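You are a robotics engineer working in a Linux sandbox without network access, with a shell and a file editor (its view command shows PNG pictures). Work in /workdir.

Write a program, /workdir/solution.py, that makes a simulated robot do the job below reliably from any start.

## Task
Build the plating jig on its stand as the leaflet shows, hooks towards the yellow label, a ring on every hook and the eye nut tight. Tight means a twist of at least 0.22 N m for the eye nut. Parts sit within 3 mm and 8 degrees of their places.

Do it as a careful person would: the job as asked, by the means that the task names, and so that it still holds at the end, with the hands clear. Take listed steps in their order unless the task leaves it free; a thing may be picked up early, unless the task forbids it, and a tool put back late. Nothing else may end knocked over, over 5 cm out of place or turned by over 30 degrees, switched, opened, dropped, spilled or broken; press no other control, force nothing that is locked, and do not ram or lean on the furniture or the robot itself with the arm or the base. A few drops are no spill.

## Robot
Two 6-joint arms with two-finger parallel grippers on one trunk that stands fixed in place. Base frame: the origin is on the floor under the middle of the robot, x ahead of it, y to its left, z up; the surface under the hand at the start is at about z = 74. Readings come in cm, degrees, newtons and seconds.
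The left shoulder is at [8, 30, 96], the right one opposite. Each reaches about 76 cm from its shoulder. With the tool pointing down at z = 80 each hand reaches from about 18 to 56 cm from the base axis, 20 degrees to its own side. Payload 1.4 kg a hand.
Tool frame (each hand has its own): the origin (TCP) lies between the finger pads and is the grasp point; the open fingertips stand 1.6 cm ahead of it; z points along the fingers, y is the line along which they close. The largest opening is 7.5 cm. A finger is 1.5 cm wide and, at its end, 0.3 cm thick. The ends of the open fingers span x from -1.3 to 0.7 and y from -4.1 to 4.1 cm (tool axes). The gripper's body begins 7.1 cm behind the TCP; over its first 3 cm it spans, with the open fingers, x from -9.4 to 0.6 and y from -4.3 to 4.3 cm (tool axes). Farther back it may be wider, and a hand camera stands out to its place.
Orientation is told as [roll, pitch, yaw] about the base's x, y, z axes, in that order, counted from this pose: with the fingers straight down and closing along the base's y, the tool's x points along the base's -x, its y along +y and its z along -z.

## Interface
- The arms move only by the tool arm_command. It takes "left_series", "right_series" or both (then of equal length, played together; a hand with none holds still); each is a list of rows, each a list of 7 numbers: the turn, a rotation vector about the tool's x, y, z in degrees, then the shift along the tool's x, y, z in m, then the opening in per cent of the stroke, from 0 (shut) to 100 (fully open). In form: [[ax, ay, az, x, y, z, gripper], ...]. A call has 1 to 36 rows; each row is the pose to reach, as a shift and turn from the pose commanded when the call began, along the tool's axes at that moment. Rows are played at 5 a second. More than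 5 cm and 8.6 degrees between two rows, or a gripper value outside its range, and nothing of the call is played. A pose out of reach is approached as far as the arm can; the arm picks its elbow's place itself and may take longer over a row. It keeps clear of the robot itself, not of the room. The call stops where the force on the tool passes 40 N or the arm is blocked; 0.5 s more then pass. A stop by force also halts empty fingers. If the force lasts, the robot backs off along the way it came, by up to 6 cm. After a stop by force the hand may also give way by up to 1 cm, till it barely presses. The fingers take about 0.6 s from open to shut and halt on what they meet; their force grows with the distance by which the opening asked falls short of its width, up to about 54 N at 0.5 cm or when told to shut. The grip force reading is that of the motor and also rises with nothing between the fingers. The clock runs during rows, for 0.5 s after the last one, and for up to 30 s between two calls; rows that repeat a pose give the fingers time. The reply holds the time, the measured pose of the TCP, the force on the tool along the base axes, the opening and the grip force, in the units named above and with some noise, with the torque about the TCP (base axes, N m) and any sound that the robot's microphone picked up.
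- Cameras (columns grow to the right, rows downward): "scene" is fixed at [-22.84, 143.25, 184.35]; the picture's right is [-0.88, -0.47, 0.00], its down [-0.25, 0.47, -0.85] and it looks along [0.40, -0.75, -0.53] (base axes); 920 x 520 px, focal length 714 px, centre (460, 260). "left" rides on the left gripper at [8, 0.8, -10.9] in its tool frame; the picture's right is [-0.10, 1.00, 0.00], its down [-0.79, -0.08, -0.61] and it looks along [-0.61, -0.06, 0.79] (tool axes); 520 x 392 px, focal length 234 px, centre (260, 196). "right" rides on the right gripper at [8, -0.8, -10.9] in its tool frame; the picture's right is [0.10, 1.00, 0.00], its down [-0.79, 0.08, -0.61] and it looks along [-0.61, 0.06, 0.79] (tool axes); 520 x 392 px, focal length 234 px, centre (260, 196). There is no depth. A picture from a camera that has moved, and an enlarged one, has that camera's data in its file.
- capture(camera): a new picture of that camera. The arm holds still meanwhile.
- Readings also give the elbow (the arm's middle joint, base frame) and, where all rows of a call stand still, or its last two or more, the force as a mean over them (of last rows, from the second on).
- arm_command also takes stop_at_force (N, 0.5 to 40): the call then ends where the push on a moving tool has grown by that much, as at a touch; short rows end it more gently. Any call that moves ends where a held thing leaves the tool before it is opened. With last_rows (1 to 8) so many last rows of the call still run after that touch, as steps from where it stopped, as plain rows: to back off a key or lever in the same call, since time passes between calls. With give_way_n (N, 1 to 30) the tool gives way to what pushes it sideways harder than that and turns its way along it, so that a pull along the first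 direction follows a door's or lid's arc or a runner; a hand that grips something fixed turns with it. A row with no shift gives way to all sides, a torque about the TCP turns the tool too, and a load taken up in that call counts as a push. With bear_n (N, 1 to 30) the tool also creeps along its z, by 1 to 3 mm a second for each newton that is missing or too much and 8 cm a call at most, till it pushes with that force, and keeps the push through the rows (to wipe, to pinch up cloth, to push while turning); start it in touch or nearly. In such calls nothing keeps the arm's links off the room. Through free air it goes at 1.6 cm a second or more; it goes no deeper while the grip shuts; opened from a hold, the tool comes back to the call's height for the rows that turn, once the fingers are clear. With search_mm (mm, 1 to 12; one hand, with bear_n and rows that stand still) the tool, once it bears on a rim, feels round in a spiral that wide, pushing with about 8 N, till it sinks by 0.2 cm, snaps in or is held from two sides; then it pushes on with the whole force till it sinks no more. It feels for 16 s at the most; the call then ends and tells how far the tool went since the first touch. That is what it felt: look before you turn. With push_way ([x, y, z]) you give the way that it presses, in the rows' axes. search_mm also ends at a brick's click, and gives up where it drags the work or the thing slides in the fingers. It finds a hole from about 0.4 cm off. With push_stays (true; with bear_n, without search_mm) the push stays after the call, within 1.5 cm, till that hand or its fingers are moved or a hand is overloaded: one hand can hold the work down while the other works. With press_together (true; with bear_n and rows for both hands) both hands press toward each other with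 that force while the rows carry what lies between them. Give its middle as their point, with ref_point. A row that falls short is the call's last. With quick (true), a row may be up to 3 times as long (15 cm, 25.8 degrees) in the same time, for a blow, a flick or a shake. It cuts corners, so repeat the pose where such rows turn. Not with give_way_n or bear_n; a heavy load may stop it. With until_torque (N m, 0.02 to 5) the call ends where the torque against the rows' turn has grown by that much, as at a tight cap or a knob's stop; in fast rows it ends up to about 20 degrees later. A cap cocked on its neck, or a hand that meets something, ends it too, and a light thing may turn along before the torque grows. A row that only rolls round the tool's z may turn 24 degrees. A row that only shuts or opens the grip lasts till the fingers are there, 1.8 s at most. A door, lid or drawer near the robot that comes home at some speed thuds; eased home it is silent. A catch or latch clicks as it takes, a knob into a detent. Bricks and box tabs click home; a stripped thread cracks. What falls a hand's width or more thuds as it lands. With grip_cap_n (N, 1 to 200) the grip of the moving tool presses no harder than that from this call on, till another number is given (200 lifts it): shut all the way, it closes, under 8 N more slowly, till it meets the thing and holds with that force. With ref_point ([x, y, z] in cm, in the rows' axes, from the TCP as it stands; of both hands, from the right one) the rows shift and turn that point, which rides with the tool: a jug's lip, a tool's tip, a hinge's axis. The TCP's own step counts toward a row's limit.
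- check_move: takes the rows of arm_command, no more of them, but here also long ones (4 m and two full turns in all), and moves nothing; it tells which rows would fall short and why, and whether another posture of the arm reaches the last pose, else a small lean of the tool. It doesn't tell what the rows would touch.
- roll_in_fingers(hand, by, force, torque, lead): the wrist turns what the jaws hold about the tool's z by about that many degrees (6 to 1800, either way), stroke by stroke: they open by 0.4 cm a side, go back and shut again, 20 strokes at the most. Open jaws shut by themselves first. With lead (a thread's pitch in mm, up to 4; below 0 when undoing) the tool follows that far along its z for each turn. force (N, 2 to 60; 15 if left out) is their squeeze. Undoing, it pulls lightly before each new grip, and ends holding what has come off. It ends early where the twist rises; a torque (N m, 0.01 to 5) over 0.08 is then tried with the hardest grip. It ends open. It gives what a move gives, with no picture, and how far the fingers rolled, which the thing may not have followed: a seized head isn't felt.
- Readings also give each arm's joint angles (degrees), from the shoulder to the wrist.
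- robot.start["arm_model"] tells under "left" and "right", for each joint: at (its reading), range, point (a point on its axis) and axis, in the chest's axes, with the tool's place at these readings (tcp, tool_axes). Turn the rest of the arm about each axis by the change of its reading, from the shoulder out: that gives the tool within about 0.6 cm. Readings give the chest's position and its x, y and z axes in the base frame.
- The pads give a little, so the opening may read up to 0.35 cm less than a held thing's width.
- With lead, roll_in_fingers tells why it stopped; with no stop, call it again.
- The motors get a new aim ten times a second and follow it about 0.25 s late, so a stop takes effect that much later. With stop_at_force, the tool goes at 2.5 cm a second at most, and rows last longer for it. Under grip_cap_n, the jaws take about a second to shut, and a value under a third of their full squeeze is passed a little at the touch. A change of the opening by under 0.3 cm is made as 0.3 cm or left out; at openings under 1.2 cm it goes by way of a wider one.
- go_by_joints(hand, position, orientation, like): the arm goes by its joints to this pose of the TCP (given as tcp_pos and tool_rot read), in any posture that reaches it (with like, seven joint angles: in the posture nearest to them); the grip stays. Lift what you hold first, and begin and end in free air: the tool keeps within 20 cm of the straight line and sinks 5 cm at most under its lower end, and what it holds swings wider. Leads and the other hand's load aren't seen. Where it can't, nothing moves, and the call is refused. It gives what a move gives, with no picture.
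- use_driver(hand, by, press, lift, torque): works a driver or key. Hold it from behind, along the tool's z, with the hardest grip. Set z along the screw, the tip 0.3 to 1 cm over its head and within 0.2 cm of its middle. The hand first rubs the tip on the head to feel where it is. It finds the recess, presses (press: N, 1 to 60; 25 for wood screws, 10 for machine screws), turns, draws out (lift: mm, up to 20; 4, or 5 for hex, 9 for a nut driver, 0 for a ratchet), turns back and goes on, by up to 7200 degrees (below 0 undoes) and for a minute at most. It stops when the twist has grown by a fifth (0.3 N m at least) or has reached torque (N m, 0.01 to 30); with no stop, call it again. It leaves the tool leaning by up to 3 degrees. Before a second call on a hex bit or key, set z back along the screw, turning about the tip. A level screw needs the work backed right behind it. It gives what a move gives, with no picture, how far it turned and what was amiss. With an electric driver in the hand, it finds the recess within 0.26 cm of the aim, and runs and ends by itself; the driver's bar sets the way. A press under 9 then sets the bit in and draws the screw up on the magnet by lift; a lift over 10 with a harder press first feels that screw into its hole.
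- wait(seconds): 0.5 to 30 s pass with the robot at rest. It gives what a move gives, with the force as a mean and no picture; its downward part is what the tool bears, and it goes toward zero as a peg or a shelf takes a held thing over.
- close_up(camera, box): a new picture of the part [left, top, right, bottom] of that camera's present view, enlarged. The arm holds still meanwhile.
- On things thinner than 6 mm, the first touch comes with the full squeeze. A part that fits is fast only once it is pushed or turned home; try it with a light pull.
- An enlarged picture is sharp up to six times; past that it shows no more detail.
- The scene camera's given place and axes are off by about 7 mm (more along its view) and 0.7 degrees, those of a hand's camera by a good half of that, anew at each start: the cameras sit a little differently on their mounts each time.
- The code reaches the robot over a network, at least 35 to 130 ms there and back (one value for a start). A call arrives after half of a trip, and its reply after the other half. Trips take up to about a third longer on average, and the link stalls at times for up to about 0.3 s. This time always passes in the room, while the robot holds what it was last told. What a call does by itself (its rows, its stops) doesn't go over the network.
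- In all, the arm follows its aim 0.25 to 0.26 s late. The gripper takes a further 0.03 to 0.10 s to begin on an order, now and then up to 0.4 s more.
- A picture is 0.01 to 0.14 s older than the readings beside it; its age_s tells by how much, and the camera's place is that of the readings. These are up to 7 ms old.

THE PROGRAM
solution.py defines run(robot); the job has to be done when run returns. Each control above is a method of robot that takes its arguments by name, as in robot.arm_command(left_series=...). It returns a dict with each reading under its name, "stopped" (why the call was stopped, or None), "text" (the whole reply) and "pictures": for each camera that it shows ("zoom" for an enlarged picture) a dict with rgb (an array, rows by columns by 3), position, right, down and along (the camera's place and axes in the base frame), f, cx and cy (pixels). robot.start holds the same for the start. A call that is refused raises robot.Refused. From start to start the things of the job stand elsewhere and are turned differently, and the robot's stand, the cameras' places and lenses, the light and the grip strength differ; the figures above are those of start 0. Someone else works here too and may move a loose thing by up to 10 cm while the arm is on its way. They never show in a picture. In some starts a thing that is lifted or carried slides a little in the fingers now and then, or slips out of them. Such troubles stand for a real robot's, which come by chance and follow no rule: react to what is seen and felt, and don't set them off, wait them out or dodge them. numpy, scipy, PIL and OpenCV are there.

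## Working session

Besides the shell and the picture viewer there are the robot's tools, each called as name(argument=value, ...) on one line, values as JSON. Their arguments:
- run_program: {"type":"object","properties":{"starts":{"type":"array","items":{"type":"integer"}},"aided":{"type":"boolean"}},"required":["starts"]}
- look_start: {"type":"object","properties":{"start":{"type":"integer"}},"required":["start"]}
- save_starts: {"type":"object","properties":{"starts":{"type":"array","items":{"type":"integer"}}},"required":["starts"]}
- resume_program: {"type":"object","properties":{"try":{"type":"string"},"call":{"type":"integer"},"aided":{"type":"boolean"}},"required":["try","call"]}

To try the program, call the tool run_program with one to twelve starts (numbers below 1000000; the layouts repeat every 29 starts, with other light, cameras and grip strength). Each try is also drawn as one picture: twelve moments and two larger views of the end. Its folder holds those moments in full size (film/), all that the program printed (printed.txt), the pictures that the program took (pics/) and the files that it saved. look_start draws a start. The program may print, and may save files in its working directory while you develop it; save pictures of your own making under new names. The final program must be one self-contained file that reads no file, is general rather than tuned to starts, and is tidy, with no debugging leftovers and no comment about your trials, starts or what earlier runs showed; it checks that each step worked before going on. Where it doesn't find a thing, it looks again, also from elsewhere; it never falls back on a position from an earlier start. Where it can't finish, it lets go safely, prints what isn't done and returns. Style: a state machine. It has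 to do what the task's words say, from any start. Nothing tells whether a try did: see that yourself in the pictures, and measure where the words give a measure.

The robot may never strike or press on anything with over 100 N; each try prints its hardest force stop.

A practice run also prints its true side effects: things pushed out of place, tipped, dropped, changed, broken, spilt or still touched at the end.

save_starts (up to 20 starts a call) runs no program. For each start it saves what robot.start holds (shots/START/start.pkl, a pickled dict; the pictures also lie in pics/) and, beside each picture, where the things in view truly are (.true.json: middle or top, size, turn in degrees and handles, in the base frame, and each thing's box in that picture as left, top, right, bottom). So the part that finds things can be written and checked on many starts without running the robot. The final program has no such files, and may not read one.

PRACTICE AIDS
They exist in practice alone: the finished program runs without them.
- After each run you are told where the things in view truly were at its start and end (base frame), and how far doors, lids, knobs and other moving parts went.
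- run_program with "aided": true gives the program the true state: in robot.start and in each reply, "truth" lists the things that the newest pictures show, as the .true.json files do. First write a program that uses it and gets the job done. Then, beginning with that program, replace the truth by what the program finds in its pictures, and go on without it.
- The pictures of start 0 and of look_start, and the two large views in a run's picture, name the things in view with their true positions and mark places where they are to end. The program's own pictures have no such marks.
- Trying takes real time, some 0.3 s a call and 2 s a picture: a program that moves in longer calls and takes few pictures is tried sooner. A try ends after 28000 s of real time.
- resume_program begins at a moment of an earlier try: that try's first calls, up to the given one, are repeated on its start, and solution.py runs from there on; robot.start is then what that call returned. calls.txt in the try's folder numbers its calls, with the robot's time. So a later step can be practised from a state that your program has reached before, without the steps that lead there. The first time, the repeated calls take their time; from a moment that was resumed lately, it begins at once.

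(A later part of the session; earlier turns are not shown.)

```bash
cd /workdir; export OMP_NUM_THREADS=1; (N=1 timeout 570 python dev/mock.py 1 2 3 4 5 6 7 8 9 10 11 > /tmp/m1.txt 2>&1 &  N=1 timeout 570 python dev/mock.py 12 14 15 16 17 18 19 21 22 25 26 27 > /tmp/m2.txt 2>&1; wait); cat /tmp/m1.txt /tmp/m2.txt | sed 's/np.float64//g'
```

```text
--- 1 [54.5 18.5]
The jig is built.
Ltu Lba Lla Rla Rla Lla Ltu Lba~ Lba Rtr Rtr Rtr Ltr Ltu Lba~ Lba Rsm Rsm Lsm Lsm Lwa Lnu | t 1027 pics 229 {'seat': ((-0.08), 'tr'), 'thread': ((-0.04), 'wa')} {'choose': 28, 'reach': 11, 'bring': 15}
--- 2 [49.5 18.5]
The jig is built.
Ltu Lba Lla Rla Lla Rla Ltu Lba~ Lba Rtr Rtr Rtr Ltr Ltu Lba> Lba~ Lba Rsm Rsm Lsm Lsm Lwa Lnu <put_aside> Lnu | t 1051 pics 236 {'hang': ((-0.01), 'tr'), 'seat': ((-0.13), 'sm')} {'choose': 37, 'reach': 13, 'bring': 16}
--- 3 [54.5  8.5]
The jig is built.
Ltu Lba Lla Rla Lla Rla Ltu Lba~ Lba Ltr Rtr Rtr Ltr Ltu Lba~ Lba Rsm Rsm Lsm Lsm Lwa Lnu | t 1007 pics 229 {'thread': ((-0.43), 'tu')} {'choose': 31, 'reach': 8, 'bring': 21}
--- 4 [54.5  8.5]
The jig is built.
Ltu Lba~ Lba Lla Rla Lla Rla Ltu Lba~ Lba Rtr Ltr Rtr Rtr =Ltr Ltu Lba~ Lba Rsm Rsm Lsm Rsm Lwa Lnu | t 1063 pics 238 {'seat': ((-0.22), 'tr'), 'thread': ((-0.1), 'wa')} {'choose': 35, 'reach': 8, 'bring': 22}
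--- 5 [49.5 23.5]
Not done: 1 x bar, 1 x washer, 1 x nut
Ltu Lba~ Lba Lla Rla Rla Lla Ltu Lba Rtr Rtr Ltr Ltr Ltu <give_up> | t 582 pics 138 {'seat': ((-0.16), 'tr')} {'choose': 18, 'reach': 7, 'bring': 11}
--- 6 [54.5  8.5]
The jig is built.
Ltu Lba Lla Rla Rla Lla Ltu Lba~ Lba Ltr Rtr Ltr Rtr Ltu Lba~ Lba Rsm Rsm Lsm Rsm Lwa Lnu | t 1017 pics 232 {'grasp': ((-0.19), 'tu'), 'seat': ((-0.19), 'tr')} {'choose': 27, 'reach': 5, 'bring': 17}
--- 7 [54.5 13.5]
Not done: 1 x nut
Ltu Lba Rla Lla Rla Lla Ltu Lba Rtr Rtr Ltr Rtr Ltu Lba~ Lba Rsm Rsm Lsm Lsm Lwa <give_up> | t 774 pics 200 {'thread': ((-0.09), 'wa')} {'choose': 23, 'reach': 11, 'bring': 17}
--- 8 [54.5 18.5]
Not done: 1 x tube, 1 x bar, 1 x washer, 1 x nut
Ltu Lba~ Lba Lla Rla Lla Rla Ltu Lba~ Lba Rtr Rtr Rtr =Ltr Rtr <give_up> | t 540 pics 142 {} {'choose': 23, 'reach': 7, 'bring': 7}
--- 9 [49.5  8.5]
The jig is built.
Ltu Lba Lla Lla Rla Rla Ltu Lba Ltr Rtr =Ltr Rtr Rtr Ltu Lba Rsm Rsm Rsm =Lsm Rsm Lwa Lnu | t 1026 pics 226 {} {'choose': 23, 'reach': 11, 'bring': 23, 'offer': 3}
--- 10 [54.5 13.5]
Not done: 1 x tube, 1 x bar, 1 x washer, 1 x nut
Ltu Lba~ Lba Lla Lla Rla Rla Ltu Lba~ Lba Rtr Rtr Ltr =Rtr Rtr =Ltr <give_up> | t 571 pics 146 {} {'choose': 25, 'reach': 6, 'bring': 4}
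--- 12 [59.5  3.5]
Not done: 1 x nut
Ltu Lba Lla Rla Rla Lla Ltu Lba Rtr Rtr Rtr Rtr Ltu Lba Rsm Rsm Rsm Rsm Lwa <give_up> | t 727 pics 198 {} {'choose': 14, 'reach': 8, 'bring': 14}
--- 14 [44.5 18.5]
The jig is built.
Ltu Lba Lla Rla Lla Lla Ltu Lba~ Lba Rtr Rtr Ltr Ltr Ltu Lba~ Lba Rsm Rsm Lsm Lsm Lwa Lnu | t 1058 pics 230 {'seat': ((-0.77), 'sm'), 'release': ((-1.69), 'sm')} {'choose': 33, 'reach': 11, 'bring': 27}
--- 15 [49.5 23.5]
Not done: 1 x nut
Ltu Lba Lla Rla Rla Lla Ltu Lba~ Lba Rtr Rtr Rtr Ltr Ltu Lba~ Lba Rsm Rsm Lsm Lsm Lwa <give_up> | t 784 pics 202 {'release': ((-0.58), 'sm'), 'thread': ((-0.01), 'wa')} {'choose': 34, 'reach': 8, 'bring': 18}
--- 16 [59.5  3.5]
Not done: 1 x washer, 1 x nut
Ltu Lba Rla Lla Rla Lla Ltu Lba~ Lba Rtr Rtr Rtr Rtr =Ltr Ltu Lba~ Lba Rsm Rsm Rsm Rsm <give_up> | t 776 pics 203 {} {'choose': 27, 'reach': 10, 'bring': 13}
--- 17 [49.5 13.5]
The jig is built.
Ltu Lba~ Lba Lla Rla Lla Rla Ltu Lba~ Lba Rtr Rtr Ltr Rtr Ltu Lba~ Lba Rsm Rsm Lsm Lsm Lwa Lnu | t 1053 pics 236 {'thread': ((-0.04), 'wa')} {'choose': 37, 'reach': 10, 'bring': 17}
--- 18 [54.5  8.5]
The jig is built.
Ltu Lba~ Lba Lla Rla Lla Rla Ltu Lba~ Lba Rtr Ltr Ltr Rtr Ltu Lba> Lba~ Lba Rsm Rsm Lsm Rsm Lwa Rnu <put_aside> Lnu | t 1077 pics 245 {'thread': ((-0.12), 'wa')} {'choose': 39, 'reach': 8, 'bring': 19}
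--- 19 [49.5 18.5]
The jig is built.
Ltu Lba Lla Rla Lla Rla Ltu Lba Rtr Rtr Rtr Ltr Ltu Lba~ Lba Rsm Rsm Lsm Lsm Lwa Lnu | t 1014 pics 223 {'seat': ((-0.04), 'sm'), 'thread': ((-0.1), 'wa')} {'choose': 24, 'reach': 17, 'bring': 17}
--- 21 [54.5 18.5]
The jig is built.
Ltu Lba Lla Rla Rla Lla Ltu Lba Rtr Rtr Rtr Ltr Ltu Lba Rsm Rsm Lsm Lsm Lwa Lnu | t 975 pics 219 {'seat': ((-0.11), 'sm'), 'thread': ((-0.01), 'wa')} {'choose': 18, 'reach': 8, 'bring': 15}
--- 22 [49.5 23.5]
Not done: 1 x washer, 1 x nut
Ltu Lba~ Lba Lla Rla Lla Rla Ltu Lba~ Lba Rtr Rtr Rtr =Ltr Rtr Ltu Lba~ Lba Rsm Rsm Lsm Lsm <give_up> | t 835 pics 205 {'seat': ((-0.96), 'sm'), 'release': ((-1.1), 'la')} {'choose': 47, 'reach': 9, 'bring': 17}
```

```bash
cd /workdir; ls; wc -l src/*; cat mk.sh; cat dev/x5.py; free -m
```

```text
dev
log.txt
mk.sh
mont.py
pics
runs
shots
solution.py
src
src_v019
start0
v
   174 src/a_head.py
   209 src/b_shapes.py
   452 src/c_vision.py
   228 src/d_hand.py
   480 src/e_bench.py
   329 src/f_plan.py
   579 src/g_job.py
  2451 total
#!/bin/bash
cd /workdir; cat src/*.py "$@" > solution.py; python -c "import ast;ast.parse(open('solution.py').read())"
def run(robot):
    import re
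    s=int(re.search(r'start(\d+)',os.getcwd()).group(1));Dev.keep=1
    if s in (5,13): Dev.only=(6,7);Dev.limit=500
    else: Dev.only=(0,1,2,3,4,5);Dev.limit=800
    go(robot)
               total        used        free      shared  buff/cache   available
Mem:            3984         333        3561          13         314        3650
Swap:              0           0           0
```

```bash
cd /workdir; cat src/a_head.py src/b_shapes.py
```

```text
"""Builds the plating jig: tubes, hook bars, rings, washer and eye nut, in the leaflet's order.

One Kalman filter holds the arms' calibration, the cameras' mounts and the pose of every thing; it is fed by
fitting the things' outlines to pictures. A sampling planner picks hand, grasp and path for each part, and a
state machine takes each part from "find" to "check". Lengths are in cm, angles in degrees unless noted.
"""
import itertools
import math
from collections import Counter, namedtuple
from functools import lru_cache, partial

import cv2
import numpy as np
from scipy.optimize import linear_sum_assignment
from scipy.sparse.csgraph import shortest_path
from scipy.spatial import ConvexHull
from scipy.spatial.distance import cdist
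from scipy.spatial.transform import Rotation

TABLE = 74.0
SIDES = {"left": 1.0, "right": -1.0}
RANDOM = np.random.default_rng(0)


class Trouble(Exception):
    """A step did not work out; the state machine decides what comes next."""


# ---------------------------------------------------------------- poses

def unit(v):
    v = np.asarray(v, float)
    return v / (np.linalg.norm(v, axis=-1, keepdims=True) + 1e-12)


def rotation(vector):
    """Rotation matrix of a rotation vector in radians."""
    return cv2.Rodrigues(np.asarray(vector, float))[0]


def rotation_vector(R):
    axis = np.array([R[2, 1] - R[1, 2], R[0, 2] - R[2, 0], R[1, 0] - R[0, 1]]) / 2
    sine, cosine = np.linalg.norm(axis), (np.trace(R) - 1) / 2
    if sine < 1e-6:
        return axis if cosine > 0 else cv2.Rodrigues(np.ascontiguousarray(R))[0].ravel()
    return axis * math.atan2(sine, cosine) / sine


def turn(axis, degrees):
    """Pose (or stack of poses) turned about the x, y or z axis."""
    a = np.radians(np.asarray(degrees, float))
    T = np.zeros(a.shape + (4, 4))
    k = "xyz".index(axis)
    i, j = (k + 1) % 3, (k + 2) % 3
    T[..., k, k] = T[..., 3, 3] = 1
    T[..., i, i] = T[..., j, j] = np.cos(a)
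    T[..., j, i] = np.sin(a)
    T[..., i, j] = -np.sin(a)
    return T


def shift(x=0.0, y=0.0, z=0.0):
    """Pose (or stack of poses) shifted from the origin."""
    p = np.stack(np.broadcast_arrays(x, y, z), -1)
    T = np.tile(np.eye(4), p.shape[:-1] + (1, 1))
    T[..., :3, 3] = p
    return T


def pose(R, p):
    T = np.eye(4)
    T[:3, :3], T[:3, 3] = R, p
    return T


def inverse(T):
    return np.linalg.inv(T)


def carry(T, points):
    """Points of a frame, seen from its parent."""
    return np.asarray(points, float) @ np.swapaxes(T[..., :3, :3], -1, -2) + (
        T[:3, 3] if T.ndim == 2 else T[..., None, :3, 3])


def nudge(step):
    """Pose of a small step: three shifts and a rotation vector in radians."""
    return pose(rotation(step[3:]), step[:3])


def step_of(T):
    return np.r_[T[:3, 3], rotation_vector(T[:3, :3])]


def apart(A, B):
    """Distance and angle between two poses."""
    step = step_of(inverse(A) @ B)
    return np.linalg.norm(step[:3]), math.degrees(np.linalg.norm(step[3:]))


def spread(*sigmas):
    """Covariance of a pose from standard deviations: (shift, angle) or three shifts and three angles."""
    s = np.repeat(np.array(sigmas, float), 6 // len(sigmas))
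    return np.diag(np.r_[s[:3], np.radians(s[3:])] ** 2)


def ramp(x, low, high):
    return np.clip((x - low) / (high - low), 0, 1)


def azimuth_of(v):
    return math.degrees(math.atan2(v[1], v[0]))


DOWN = turn("y", 180)


def pointing(azimuth, pitch, roll=0.0):
    """Tool orientation: fingers raised by pitch from straight down, towards the azimuth."""
    return turn("z", azimuth) @ turn("y", -np.asarray(pitch)) @ DOWN @ turn("z", roll)


# ---------------------------------------------------------------- the arms' kinematics

LIMITS = np.array([[-148, 173], [-88, 118], [2, 175], [-88, 88], [2, 178], [-118, 118]], float)
UPPER_ARM, FOREARM, FOREARM_RISE, WRIST, HAND, HAND_OFFSET, SHOULDER = 26.4, 24.5, 6.0, 7.4, 16.63, 4.4, 2.0
JOINT_AXES = (2, 1, 1, 1, 0, 2)


def links(sign, q):
    """Frames of the six joints and of the tool, from the arm's base; sign is 1 on the left."""
    q = np.asarray(q, float)
    base = turn("z", -sign * q[..., 0])
    shoulder = base @ shift(SHOULDER) @ turn("y", q[..., 1])
    elbow = shoulder @ shift(z=UPPER_ARM) @ turn("y", q[..., 2] - 90)
    wrist = elbow @ shift(FOREARM, 0, FOREARM_RISE) @ turn("y", q[..., 3] - 90)
    swing = wrist @ shift(z=-WRIST) @ turn("x", sign * (q[..., 4] - 90))
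    roll = swing @ turn("z", sign * q[..., 5])
    return base, shoulder, elbow, wrist, swing, roll, roll @ shift(-HAND_OFFSET, 0, -HAND) @ DOWN


def moments(sign, q, weights):
    """Joint torques in N m that hold up some weights: each a link's number, a point on it, and newtons."""
    frames, torques = links(sign, q), np.zeros(np.shape(q))
    for link, point, newtons in weights:
        place = (frames[link] @ [*point, 1])[..., :3]
        for k, T in enumerate(frames[:min(link + 1, 6)]):
            torques[..., k] += np.cross(T[..., :3, JOINT_AXES[k]], place - T[..., :3, 3])[..., 2] * newtons / 100
    return torques * [-sign, 1, 1, 1, sign, sign]


def joints_for(sign, T):
    """Joint angles for tool poses in the arm's base, and how many degrees they have to spare."""
    R = T[..., :3, :3]
    V = T[..., :3, 3] - R @ [HAND_OFFSET, 0, HAND]
    azimuth = np.degrees(np.arctan2(V[..., 1], V[..., 0]))
    level = turn("z", -azimuth)[..., :3, :3] @ R
    pitch = np.arctan2(-level[..., 0, 2], -level[..., 2, 2])
    swing = np.degrees(np.arcsin(np.clip(level[..., 1, 2], -1, 1)))
    out = np.hypot(V[..., 0], V[..., 1]) - SHOULDER + WRIST * np.sin(pitch)
    up = V[..., 2] + WRIST * np.cos(pitch)
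    fore = math.hypot(FOREARM, FOREARM_RISE)
    cosine = (out ** 2 + up ** 2 - UPPER_ARM ** 2 - fore ** 2) / (2 * UPPER_ARM * fore)
    bend = np.arccos(np.clip(cosine, -1, 1))
    shoulder = np.degrees(np.arctan2(out, up) - np.arctan2(fore * np.sin(bend), UPPER_ARM + fore * np.cos(bend)))
    elbow = np.degrees(bend + math.atan2(FOREARM_RISE, FOREARM))
    wrist = (np.degrees(pitch) - shoulder - elbow) % 360 - 180
    rest = (turn("x", -swing) @ turn("y", -np.degrees(pitch)))[..., :3, :3] @ level @ DOWN[:3, :3]
    roll = np.degrees(np.arctan2(rest[..., 1, 0], rest[..., 0, 0]))
    q = np.stack([-sign * azimuth, shoulder, elbow, wrist, 90 + sign * swing, sign * roll], -1)
    spare = np.minimum(q - LIMITS[:, 0], LIMITS[:, 1] - q)
    spare[..., 2] = np.minimum(spare[..., 2], (np.degrees(bend) - 14) / 2 - 100 * np.maximum(cosine - 1, 0))
    spare[..., 4] -= 8
    return q, spare.min(-1)


# ---------------------------------------------------------------- shapes of the things

def block(xs, ys, zs):
    return np.array([[x, y, z] for x in xs for y in ys for z in zs], float)


def circle(radius, count, z=0.0):
    a = np.arange(count) * 2 * math.pi / count
    return np.c_[radius * np.cos(a), radius * np.sin(a), np.full(count, z)]


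def drum(radius, low, high, count=32):
    return np.vstack([circle(radius, count, low), circle(radius, count, high)])


def upright_circle(radius, z=0.0):
    return circle(radius, 48)[:, [2, 0, 1]] + [0, 0, z]


def rounded_triangle(side, radius):
    """Centre line of a triangle in the y-z plane, apex up, about its centroid."""
    points = []
    for corner in (90, 210, 330):
        centre = side / math.sqrt(3) * np.array([math.cos(math.radians(corner)), math.sin(math.radians(corner))])
        arc = np.radians(corner + np.linspace(-60, 60, 5))
        points += list(centre + radius * np.c_[np.cos(arc), np.sin(arc)])
        ahead = np.array([math.cos(math.radians(corner + 150)), math.sin(math.radians(corner + 150))])
        points += list(points[-1] + np.arange(1, 12)[:, None] / 12 * side * ahead)
    return np.c_[np.zeros(len(points)), points]


class Shape:
    """Painted convex pieces and at most one closed wire.

    slim is half the width of its thinnest telling part; rough is how far its outline may be misjudged.
    """

    def __init__(self, pieces=(), wire=None, slim=0.5, rough=0.02):
        self.pieces, self.wire, self.slim, self.rough = pieces, wire, slim, rough
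        self.paints = np.array([paint for _, paint in pieces] + ([wire[2]] if wire else []))
        self.planes, self.first = np.zeros((0, 4)), []
        self.ends, self.faces, self.owner = np.zeros((0, 2, 3)), np.zeros((0, 2, 4)), np.zeros(0, int)
        for index, (points, _) in enumerate(pieces):
            hull = ConvexHull(points)
            self.first.append(len(self.planes))
            self.planes = np.vstack([self.planes, np.unique(hull.equations.round(5) + 0.0, axis=0)])
            creases = [(np.delete(corners, k), [face, other])
                       for face, (corners, others) in enumerate(zip(hull.simplices, hull.neighbors))
                       for k, other in enumerate(others)
                       if other > face and hull.equations[face, :3] @ hull.equations[other, :3] < 0.9999]
            self.ends = np.vstack([self.ends, [points[corners] for corners, _ in creases]])
            self.faces = np.vstack([self.faces, [hull.equations[pair] for _, pair in creases]])
            self.owner = np.r_[self.owner, [index] * len(creases)]
        self.boxes = np.array([[points.min(0), points.max(0)] for points, _ in pieces]
                              + ([[wire[0].min(0) - wire[1], wire[0].max(0) + wire[1]]] if wire else []))
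        self.corners = block(*np.array([self.boxes[:, 0].min(0), self.boxes[:, 1].max(0)]).T)
        self.middle = self.corners.mean(0)
        self.radius = np.linalg.norm(self.corners[0] - self.middle)

    def depths(self, eye, rays):
        """How far along each ray each part is met; infinite for a miss."""
        found = []
        if self.first:
            slope = rays @ self.planes[:, :3].T
            t = -(self.planes[:, :3] @ eye + self.planes[:, 3]) / np.where(np.abs(slope) < 1e-9, 1e-9, slope)
            enter = np.maximum.reduceat(np.where(slope < 0, t, -np.inf), self.first, 1)
            leave = np.minimum.reduceat(np.where(slope >= 0, t, np.inf), self.first, 1)
            found.append(np.where((enter < leave) & (enter > 0), enter, np.inf))
        if self.wire:
            line, length = self.wire[0] - eye, np.linalg.norm(rays, axis=1, keepdims=True)
            along = rays / length @ line.T
            hit = ((line ** 2).sum(1) - along ** 2 < self.wire[1] ** 2) & (along > 0)
            found.append(np.where(hit, along, np.inf).min(1, keepdims=True) / length)
        return np.hstack(found)

    def distance(self, points):
        """Distance of points from the shape, never overstated; negative inside."""
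        beyond = np.maximum(self.boxes[:, 0] - points[:, None], points[:, None] - self.boxes[:, 1])
        distance = np.linalg.norm(np.maximum(beyond, 0), axis=2) + np.minimum(beyond.max(2), 0)
        if self.first:
            faces = np.maximum.reduceat(points @ self.planes[:, :3].T + self.planes[:, 3], self.first, 1)
            distance[:, :len(self.first)] = np.maximum(distance[:, :len(self.first)], faces)
        if self.wire:
            distance[:, -1] = cdist(points, self.wire[0]).min(1) - self.wire[1]
        return distance.min(1)

    def rim(self, eye):
        """The outline as seen from the eye: its segments, their outward directions and their parts."""
        facing = self.faces[..., :3] @ eye + self.faces[..., 3] > 0
        on_rim = facing[:, 0] != facing[:, 1]
        ends, outward, owner = self.ends[on_rim], self.faces[on_rim, :, :3].sum(1), self.owner[on_rim]
        if self.wire:
            line = np.stack([self.wire[0], np.roll(self.wire[0], 1, 0)], 1)
            across = unit(np.cross(line[:, 1] - line[:, 0], line[:, 0] - eye))
            for side in (across, -across):
                ends = np.vstack([ends, line + self.wire[1] * side[:, None]])
                outward, owner = np.vstack([outward, side]), np.r_[owner, [len(self.first)] * len(line)]
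        return ends, outward, owner


PLATE_TOP, POST_TOP, STUD_FOOT, STUD_TOP = 1.6, 24.0, 24.4, 26.2
TUBE_LENGTH, HUB_HEIGHT, WASHER_HEIGHT, EYE_CENTRE = 6.0, 1.6, 0.5, 3.55
HOOK_PLACES = (-12.0, -4.0, 4.0, 12.0)
HOOK_PROFILE = ((-0.5, 1.04), (-1.59, 1.04), (-2.18, 0.42), (-2.88, 0.42), (-3.68, 1.28))
DIP_X, DIP_Z = -2.53, 0.42
SLOT_PITCH, ROW_PITCH, RACK_FLOOR, RACK_TOP = 4.2, 7.8, 0.9, 2.1


def bar_pieces():
    section = [(x * a, 0.74 + z * b) for x, z in ((0.52, 0.54), (0.45, 0.61)) for a in (1, -1) for b in (1, -1)]
    pieces = [(block((-1.4, 1.4), (-1.4, 1.4), (0, HUB_HEIGHT)), "green")]
    pieces += [(np.array([(x, sign * y, z) for x, z in section for y in (1.4, 13.0)]), "green") for sign in (1, -1)]
    for place in HOOK_PLACES:
        for stretch in zip(HOOK_PROFILE, HOOK_PROFILE[1:]):
            corners = [(x, place + y, z - down) for x, z in stretch for y in (-0.28, 0.28) for down in (0, 0.27)]
            pieces.append((np.array(corners), "mirror"))
    return pieces


def rack_pieces():
    pieces = [(block((-8.6, 8.6), (-11.9, 11.9), (0, RACK_FLOOR)), "wood")]
    for slot in (np.arange(4) - 1.5) * SLOT_PITCH:
        pieces += [(block((slot + side * 0.35, slot + side * 0.85), (-11.4, 11.4), (RACK_FLOOR, RACK_TOP)), "wood")
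                   for side in (1, -1)]
    return pieces


@lru_cache(maxsize=None)
def hand_shape(opening):
    """Fingers and gripper body in the tool's frame."""
    pieces = [(block((-9.4, 0.6), (-4.5, 4.5), (-9.0, -7.1)), "gripper"),
              (drum(3.0, -19.0, -9.0, 8) - [HAND_OFFSET, 0, 0], "gripper")]
    stations = ((1.6, -0.55, 0.0, 0.22), (-1.5, -3.3, 0.0, 0.72), (-5.7, -7.0, 0.35, 2.7))
    for sign in (1, -1):
        for pair, paint in ((stations[:2], "finger"), (stations[1:], "gripper")):
            pieces.append((np.array([(x, sign * (opening / 2 + y), z) for z, back, inner, outer in pair
                                     for x in (back, 0.62) for y in (inner, outer)]), paint))
        pieces.append((block((-9.4, 0.62), sign * (opening / 2 + np.array([0.35, 2.7])), (-7.1, -5.7)), "gripper"))
    return Shape(pieces, slim=0.6)


SHAPES = {
    "stand": Shape([(block((-6, 6), (-8.5, 8.5), (0, PLATE_TOP)), "grey"),
                    (np.vstack([block((-0.6, 0.6), (-0.6, 0.6), (PLATE_TOP, POST_TOP)),
                                block((-0.4, 0.4), (-0.4, 0.4), (STUD_FOOT,))]), "copper"),
                    (np.vstack([drum(0.36, STUD_FOOT, STUD_TOP - 0.2, 16), circle(0.31, 16, STUD_TOP)]), "copper")],
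                   slim=0.6),
    "rack": Shape(rack_pieces()),
    "leaflet": Shape([(carry(turn("y", 30), block((0, 0.2), (-21, 21), (0, 30.7))), "paper")], slim=3.0, rough=0.3),
    "tube": Shape([(drum(1.4, -TUBE_LENGTH / 2, TUBE_LENGTH / 2), "yellow")], slim=1.0),
    "bar": Shape(bar_pieces(), slim=0.5),
    "washer": Shape([(drum(1.4, -WASHER_HEIGHT / 2, WASHER_HEIGHT / 2), "copper")], slim=0.4),
    "nut": Shape([(drum(1.2, 0, 1.4), "copper")]
                 + [(block((-0.25, 0.25), (0.58 * sign, 1.12 * sign), (1.4, 2.4)), "copper") for sign in (1, -1)],
                 wire=(upright_circle(1.35, EYE_CENTRE), 0.35, "copper"), slim=0.35),
    "large ring": Shape(wire=(upright_circle(2.2), 0.245, "steel"), slim=0.2, rough=0.03),
    "triangle ring": Shape(wire=(rounded_triangle(3.06, 0.66), 0.21, "steel"), slim=0.2, rough=0.03),
    "small ring": Shape(wire=(upright_circle(1.55), 0.21, "brass"), slim=0.2, rough=0.03),
}
RING_KINDS = ("large ring", "triangle ring", "small ring")
RING_SLOTS = [(kind, shift((slot - 1.5) * SLOT_PITCH, (1 - row) * ROW_PITCH, RACK_FLOOR - SHAPES[kind].corners[0, 2]))
              for row, kind in enumerate(RING_KINDS) for slot in range(4)]
LINK_SHAPES = {1: Shape([(block((-3, 3), (-3.3, 3.3), (-3, UPPER_ARM + 3)), "robot")]),
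               2: Shape([(block((-3, FOREARM + 3), (-3.3, 3.3), (0, FOREARM_RISE + 3)), "robot")]),
               3: Shape([(block((-3, 7), (-3.3, 3.3), (-WRIST - 3, 3)), "robot")])}
POST = Shape(SHAPES["stand"].pieces[1:])
CAMERA = Shape([(block((7, 10.5), (-2.5, 2.5), (-13.6, -10.2)), "robot"),
                (block((0, 7), (-1, 1), (-13, -11)), "robot")])
CHEST = Shape([(block((-20, 9), (-45, 45), (-16, -5)), "robot")])
FOG = Shape([(block((0, 60), (-70, 70), (0, 27)), "unknown")])
MIST = Shape([(block((18, 100), (-70, 110), (0, 7)), "unknown")])


@lru_cache(maxsize=None)
def hand_balls(sign):
    """Balls that fill the shut hand, in the tool's frame: centre, radius, extra room wanted, and way of opening."""
    rows = ((1.45, (-0.45, 0.45), 0.12, 0.17, 0), (0.7, (-1.1, -0.35, 0.38), 0.18, 0.22, 0),
            (-0.3, (-1.9, -0.8, 0.3), 0.27, 0.3, 0), (-1.5, (-2.9, -1.3, 0.25), 0.37, 0.4, 0.1),
            (-3.0, (-4.0, -2.0, -0.1), 0.8, 0.7, 0.1), (-4.7, (-5.2, -2.8, -0.4), 1.25, 1.0, 0.2),
            (-6.4, (-8.2, -5.4, -2.8, -0.5), 1.5, 1.2, 0.2))
    balls = [(x, side * y, z, radius, room, side) for z, xs, y, radius, room in rows for x in xs for side in (1, -1)]
    balls += [(x, y, -8.05, 1.1, 0.2, 0) for x in (-8.5, -5.8, -3.0, -0.4) for y in (-3.5, -1.75, 0, 1.75, 3.5)]
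    balls += [(-HAND_OFFSET, 0, -11.5, 3.3, 0.5, 0), (-HAND_OFFSET, 0, -HAND, 3.8, 0.8, 0), (2, 0, -12, 0.9, 0.3, 0),
              (5, 0, -12, 0.9, 0.3, 0), (8.8, 0.8 * sign, -11.9, 1.7, 0.2, 0)]
    return np.array(balls)


ARM_BALLS = {1: np.array([(0, 0, z, 4.2, 1.0) for z in (14, 20, UPPER_ARM)]),
             2: np.array([(x, 0, FOREARM_RISE, 3.8, 1.0) for x in (4, 9, 14, 19, FOREARM)]),
             3: np.array([(4, 0, -WRIST, 3.3, 1.0)])}


@lru_cache(maxsize=None)
def load_balls(kind):
    """Balls that fill a carried thing, in its own frame."""
    if kind == "bar":
        balls = [(0, y, 0.75, 0.7) for y in np.linspace(-12.4, 12.4, 19)] + [(0, 0, 0.8, 0.8)]
        balls += [(x, y, 0.7, 0.65) for y in HOOK_PLACES for x in (-1.8, -3.1)]
    elif kind == "tube":
        balls = [(0, 0, z, 1.4) for z in (-1.6, 0, 1.6)]
    elif kind == "nut":
        balls = [(0, 0, 1.2, 1.2), (0, 0, EYE_CENTRE, 1.7)]
    elif kind == "washer":
        balls = [(*point, 0.25) for point in circle(1.15, 8)]
    else:
        balls = [(*point, SHAPES[kind].wire[1]) for point in SHAPES[kind].wire[0][::3]]
    return np.c_[balls, np.zeros((len(balls), 2))]
```

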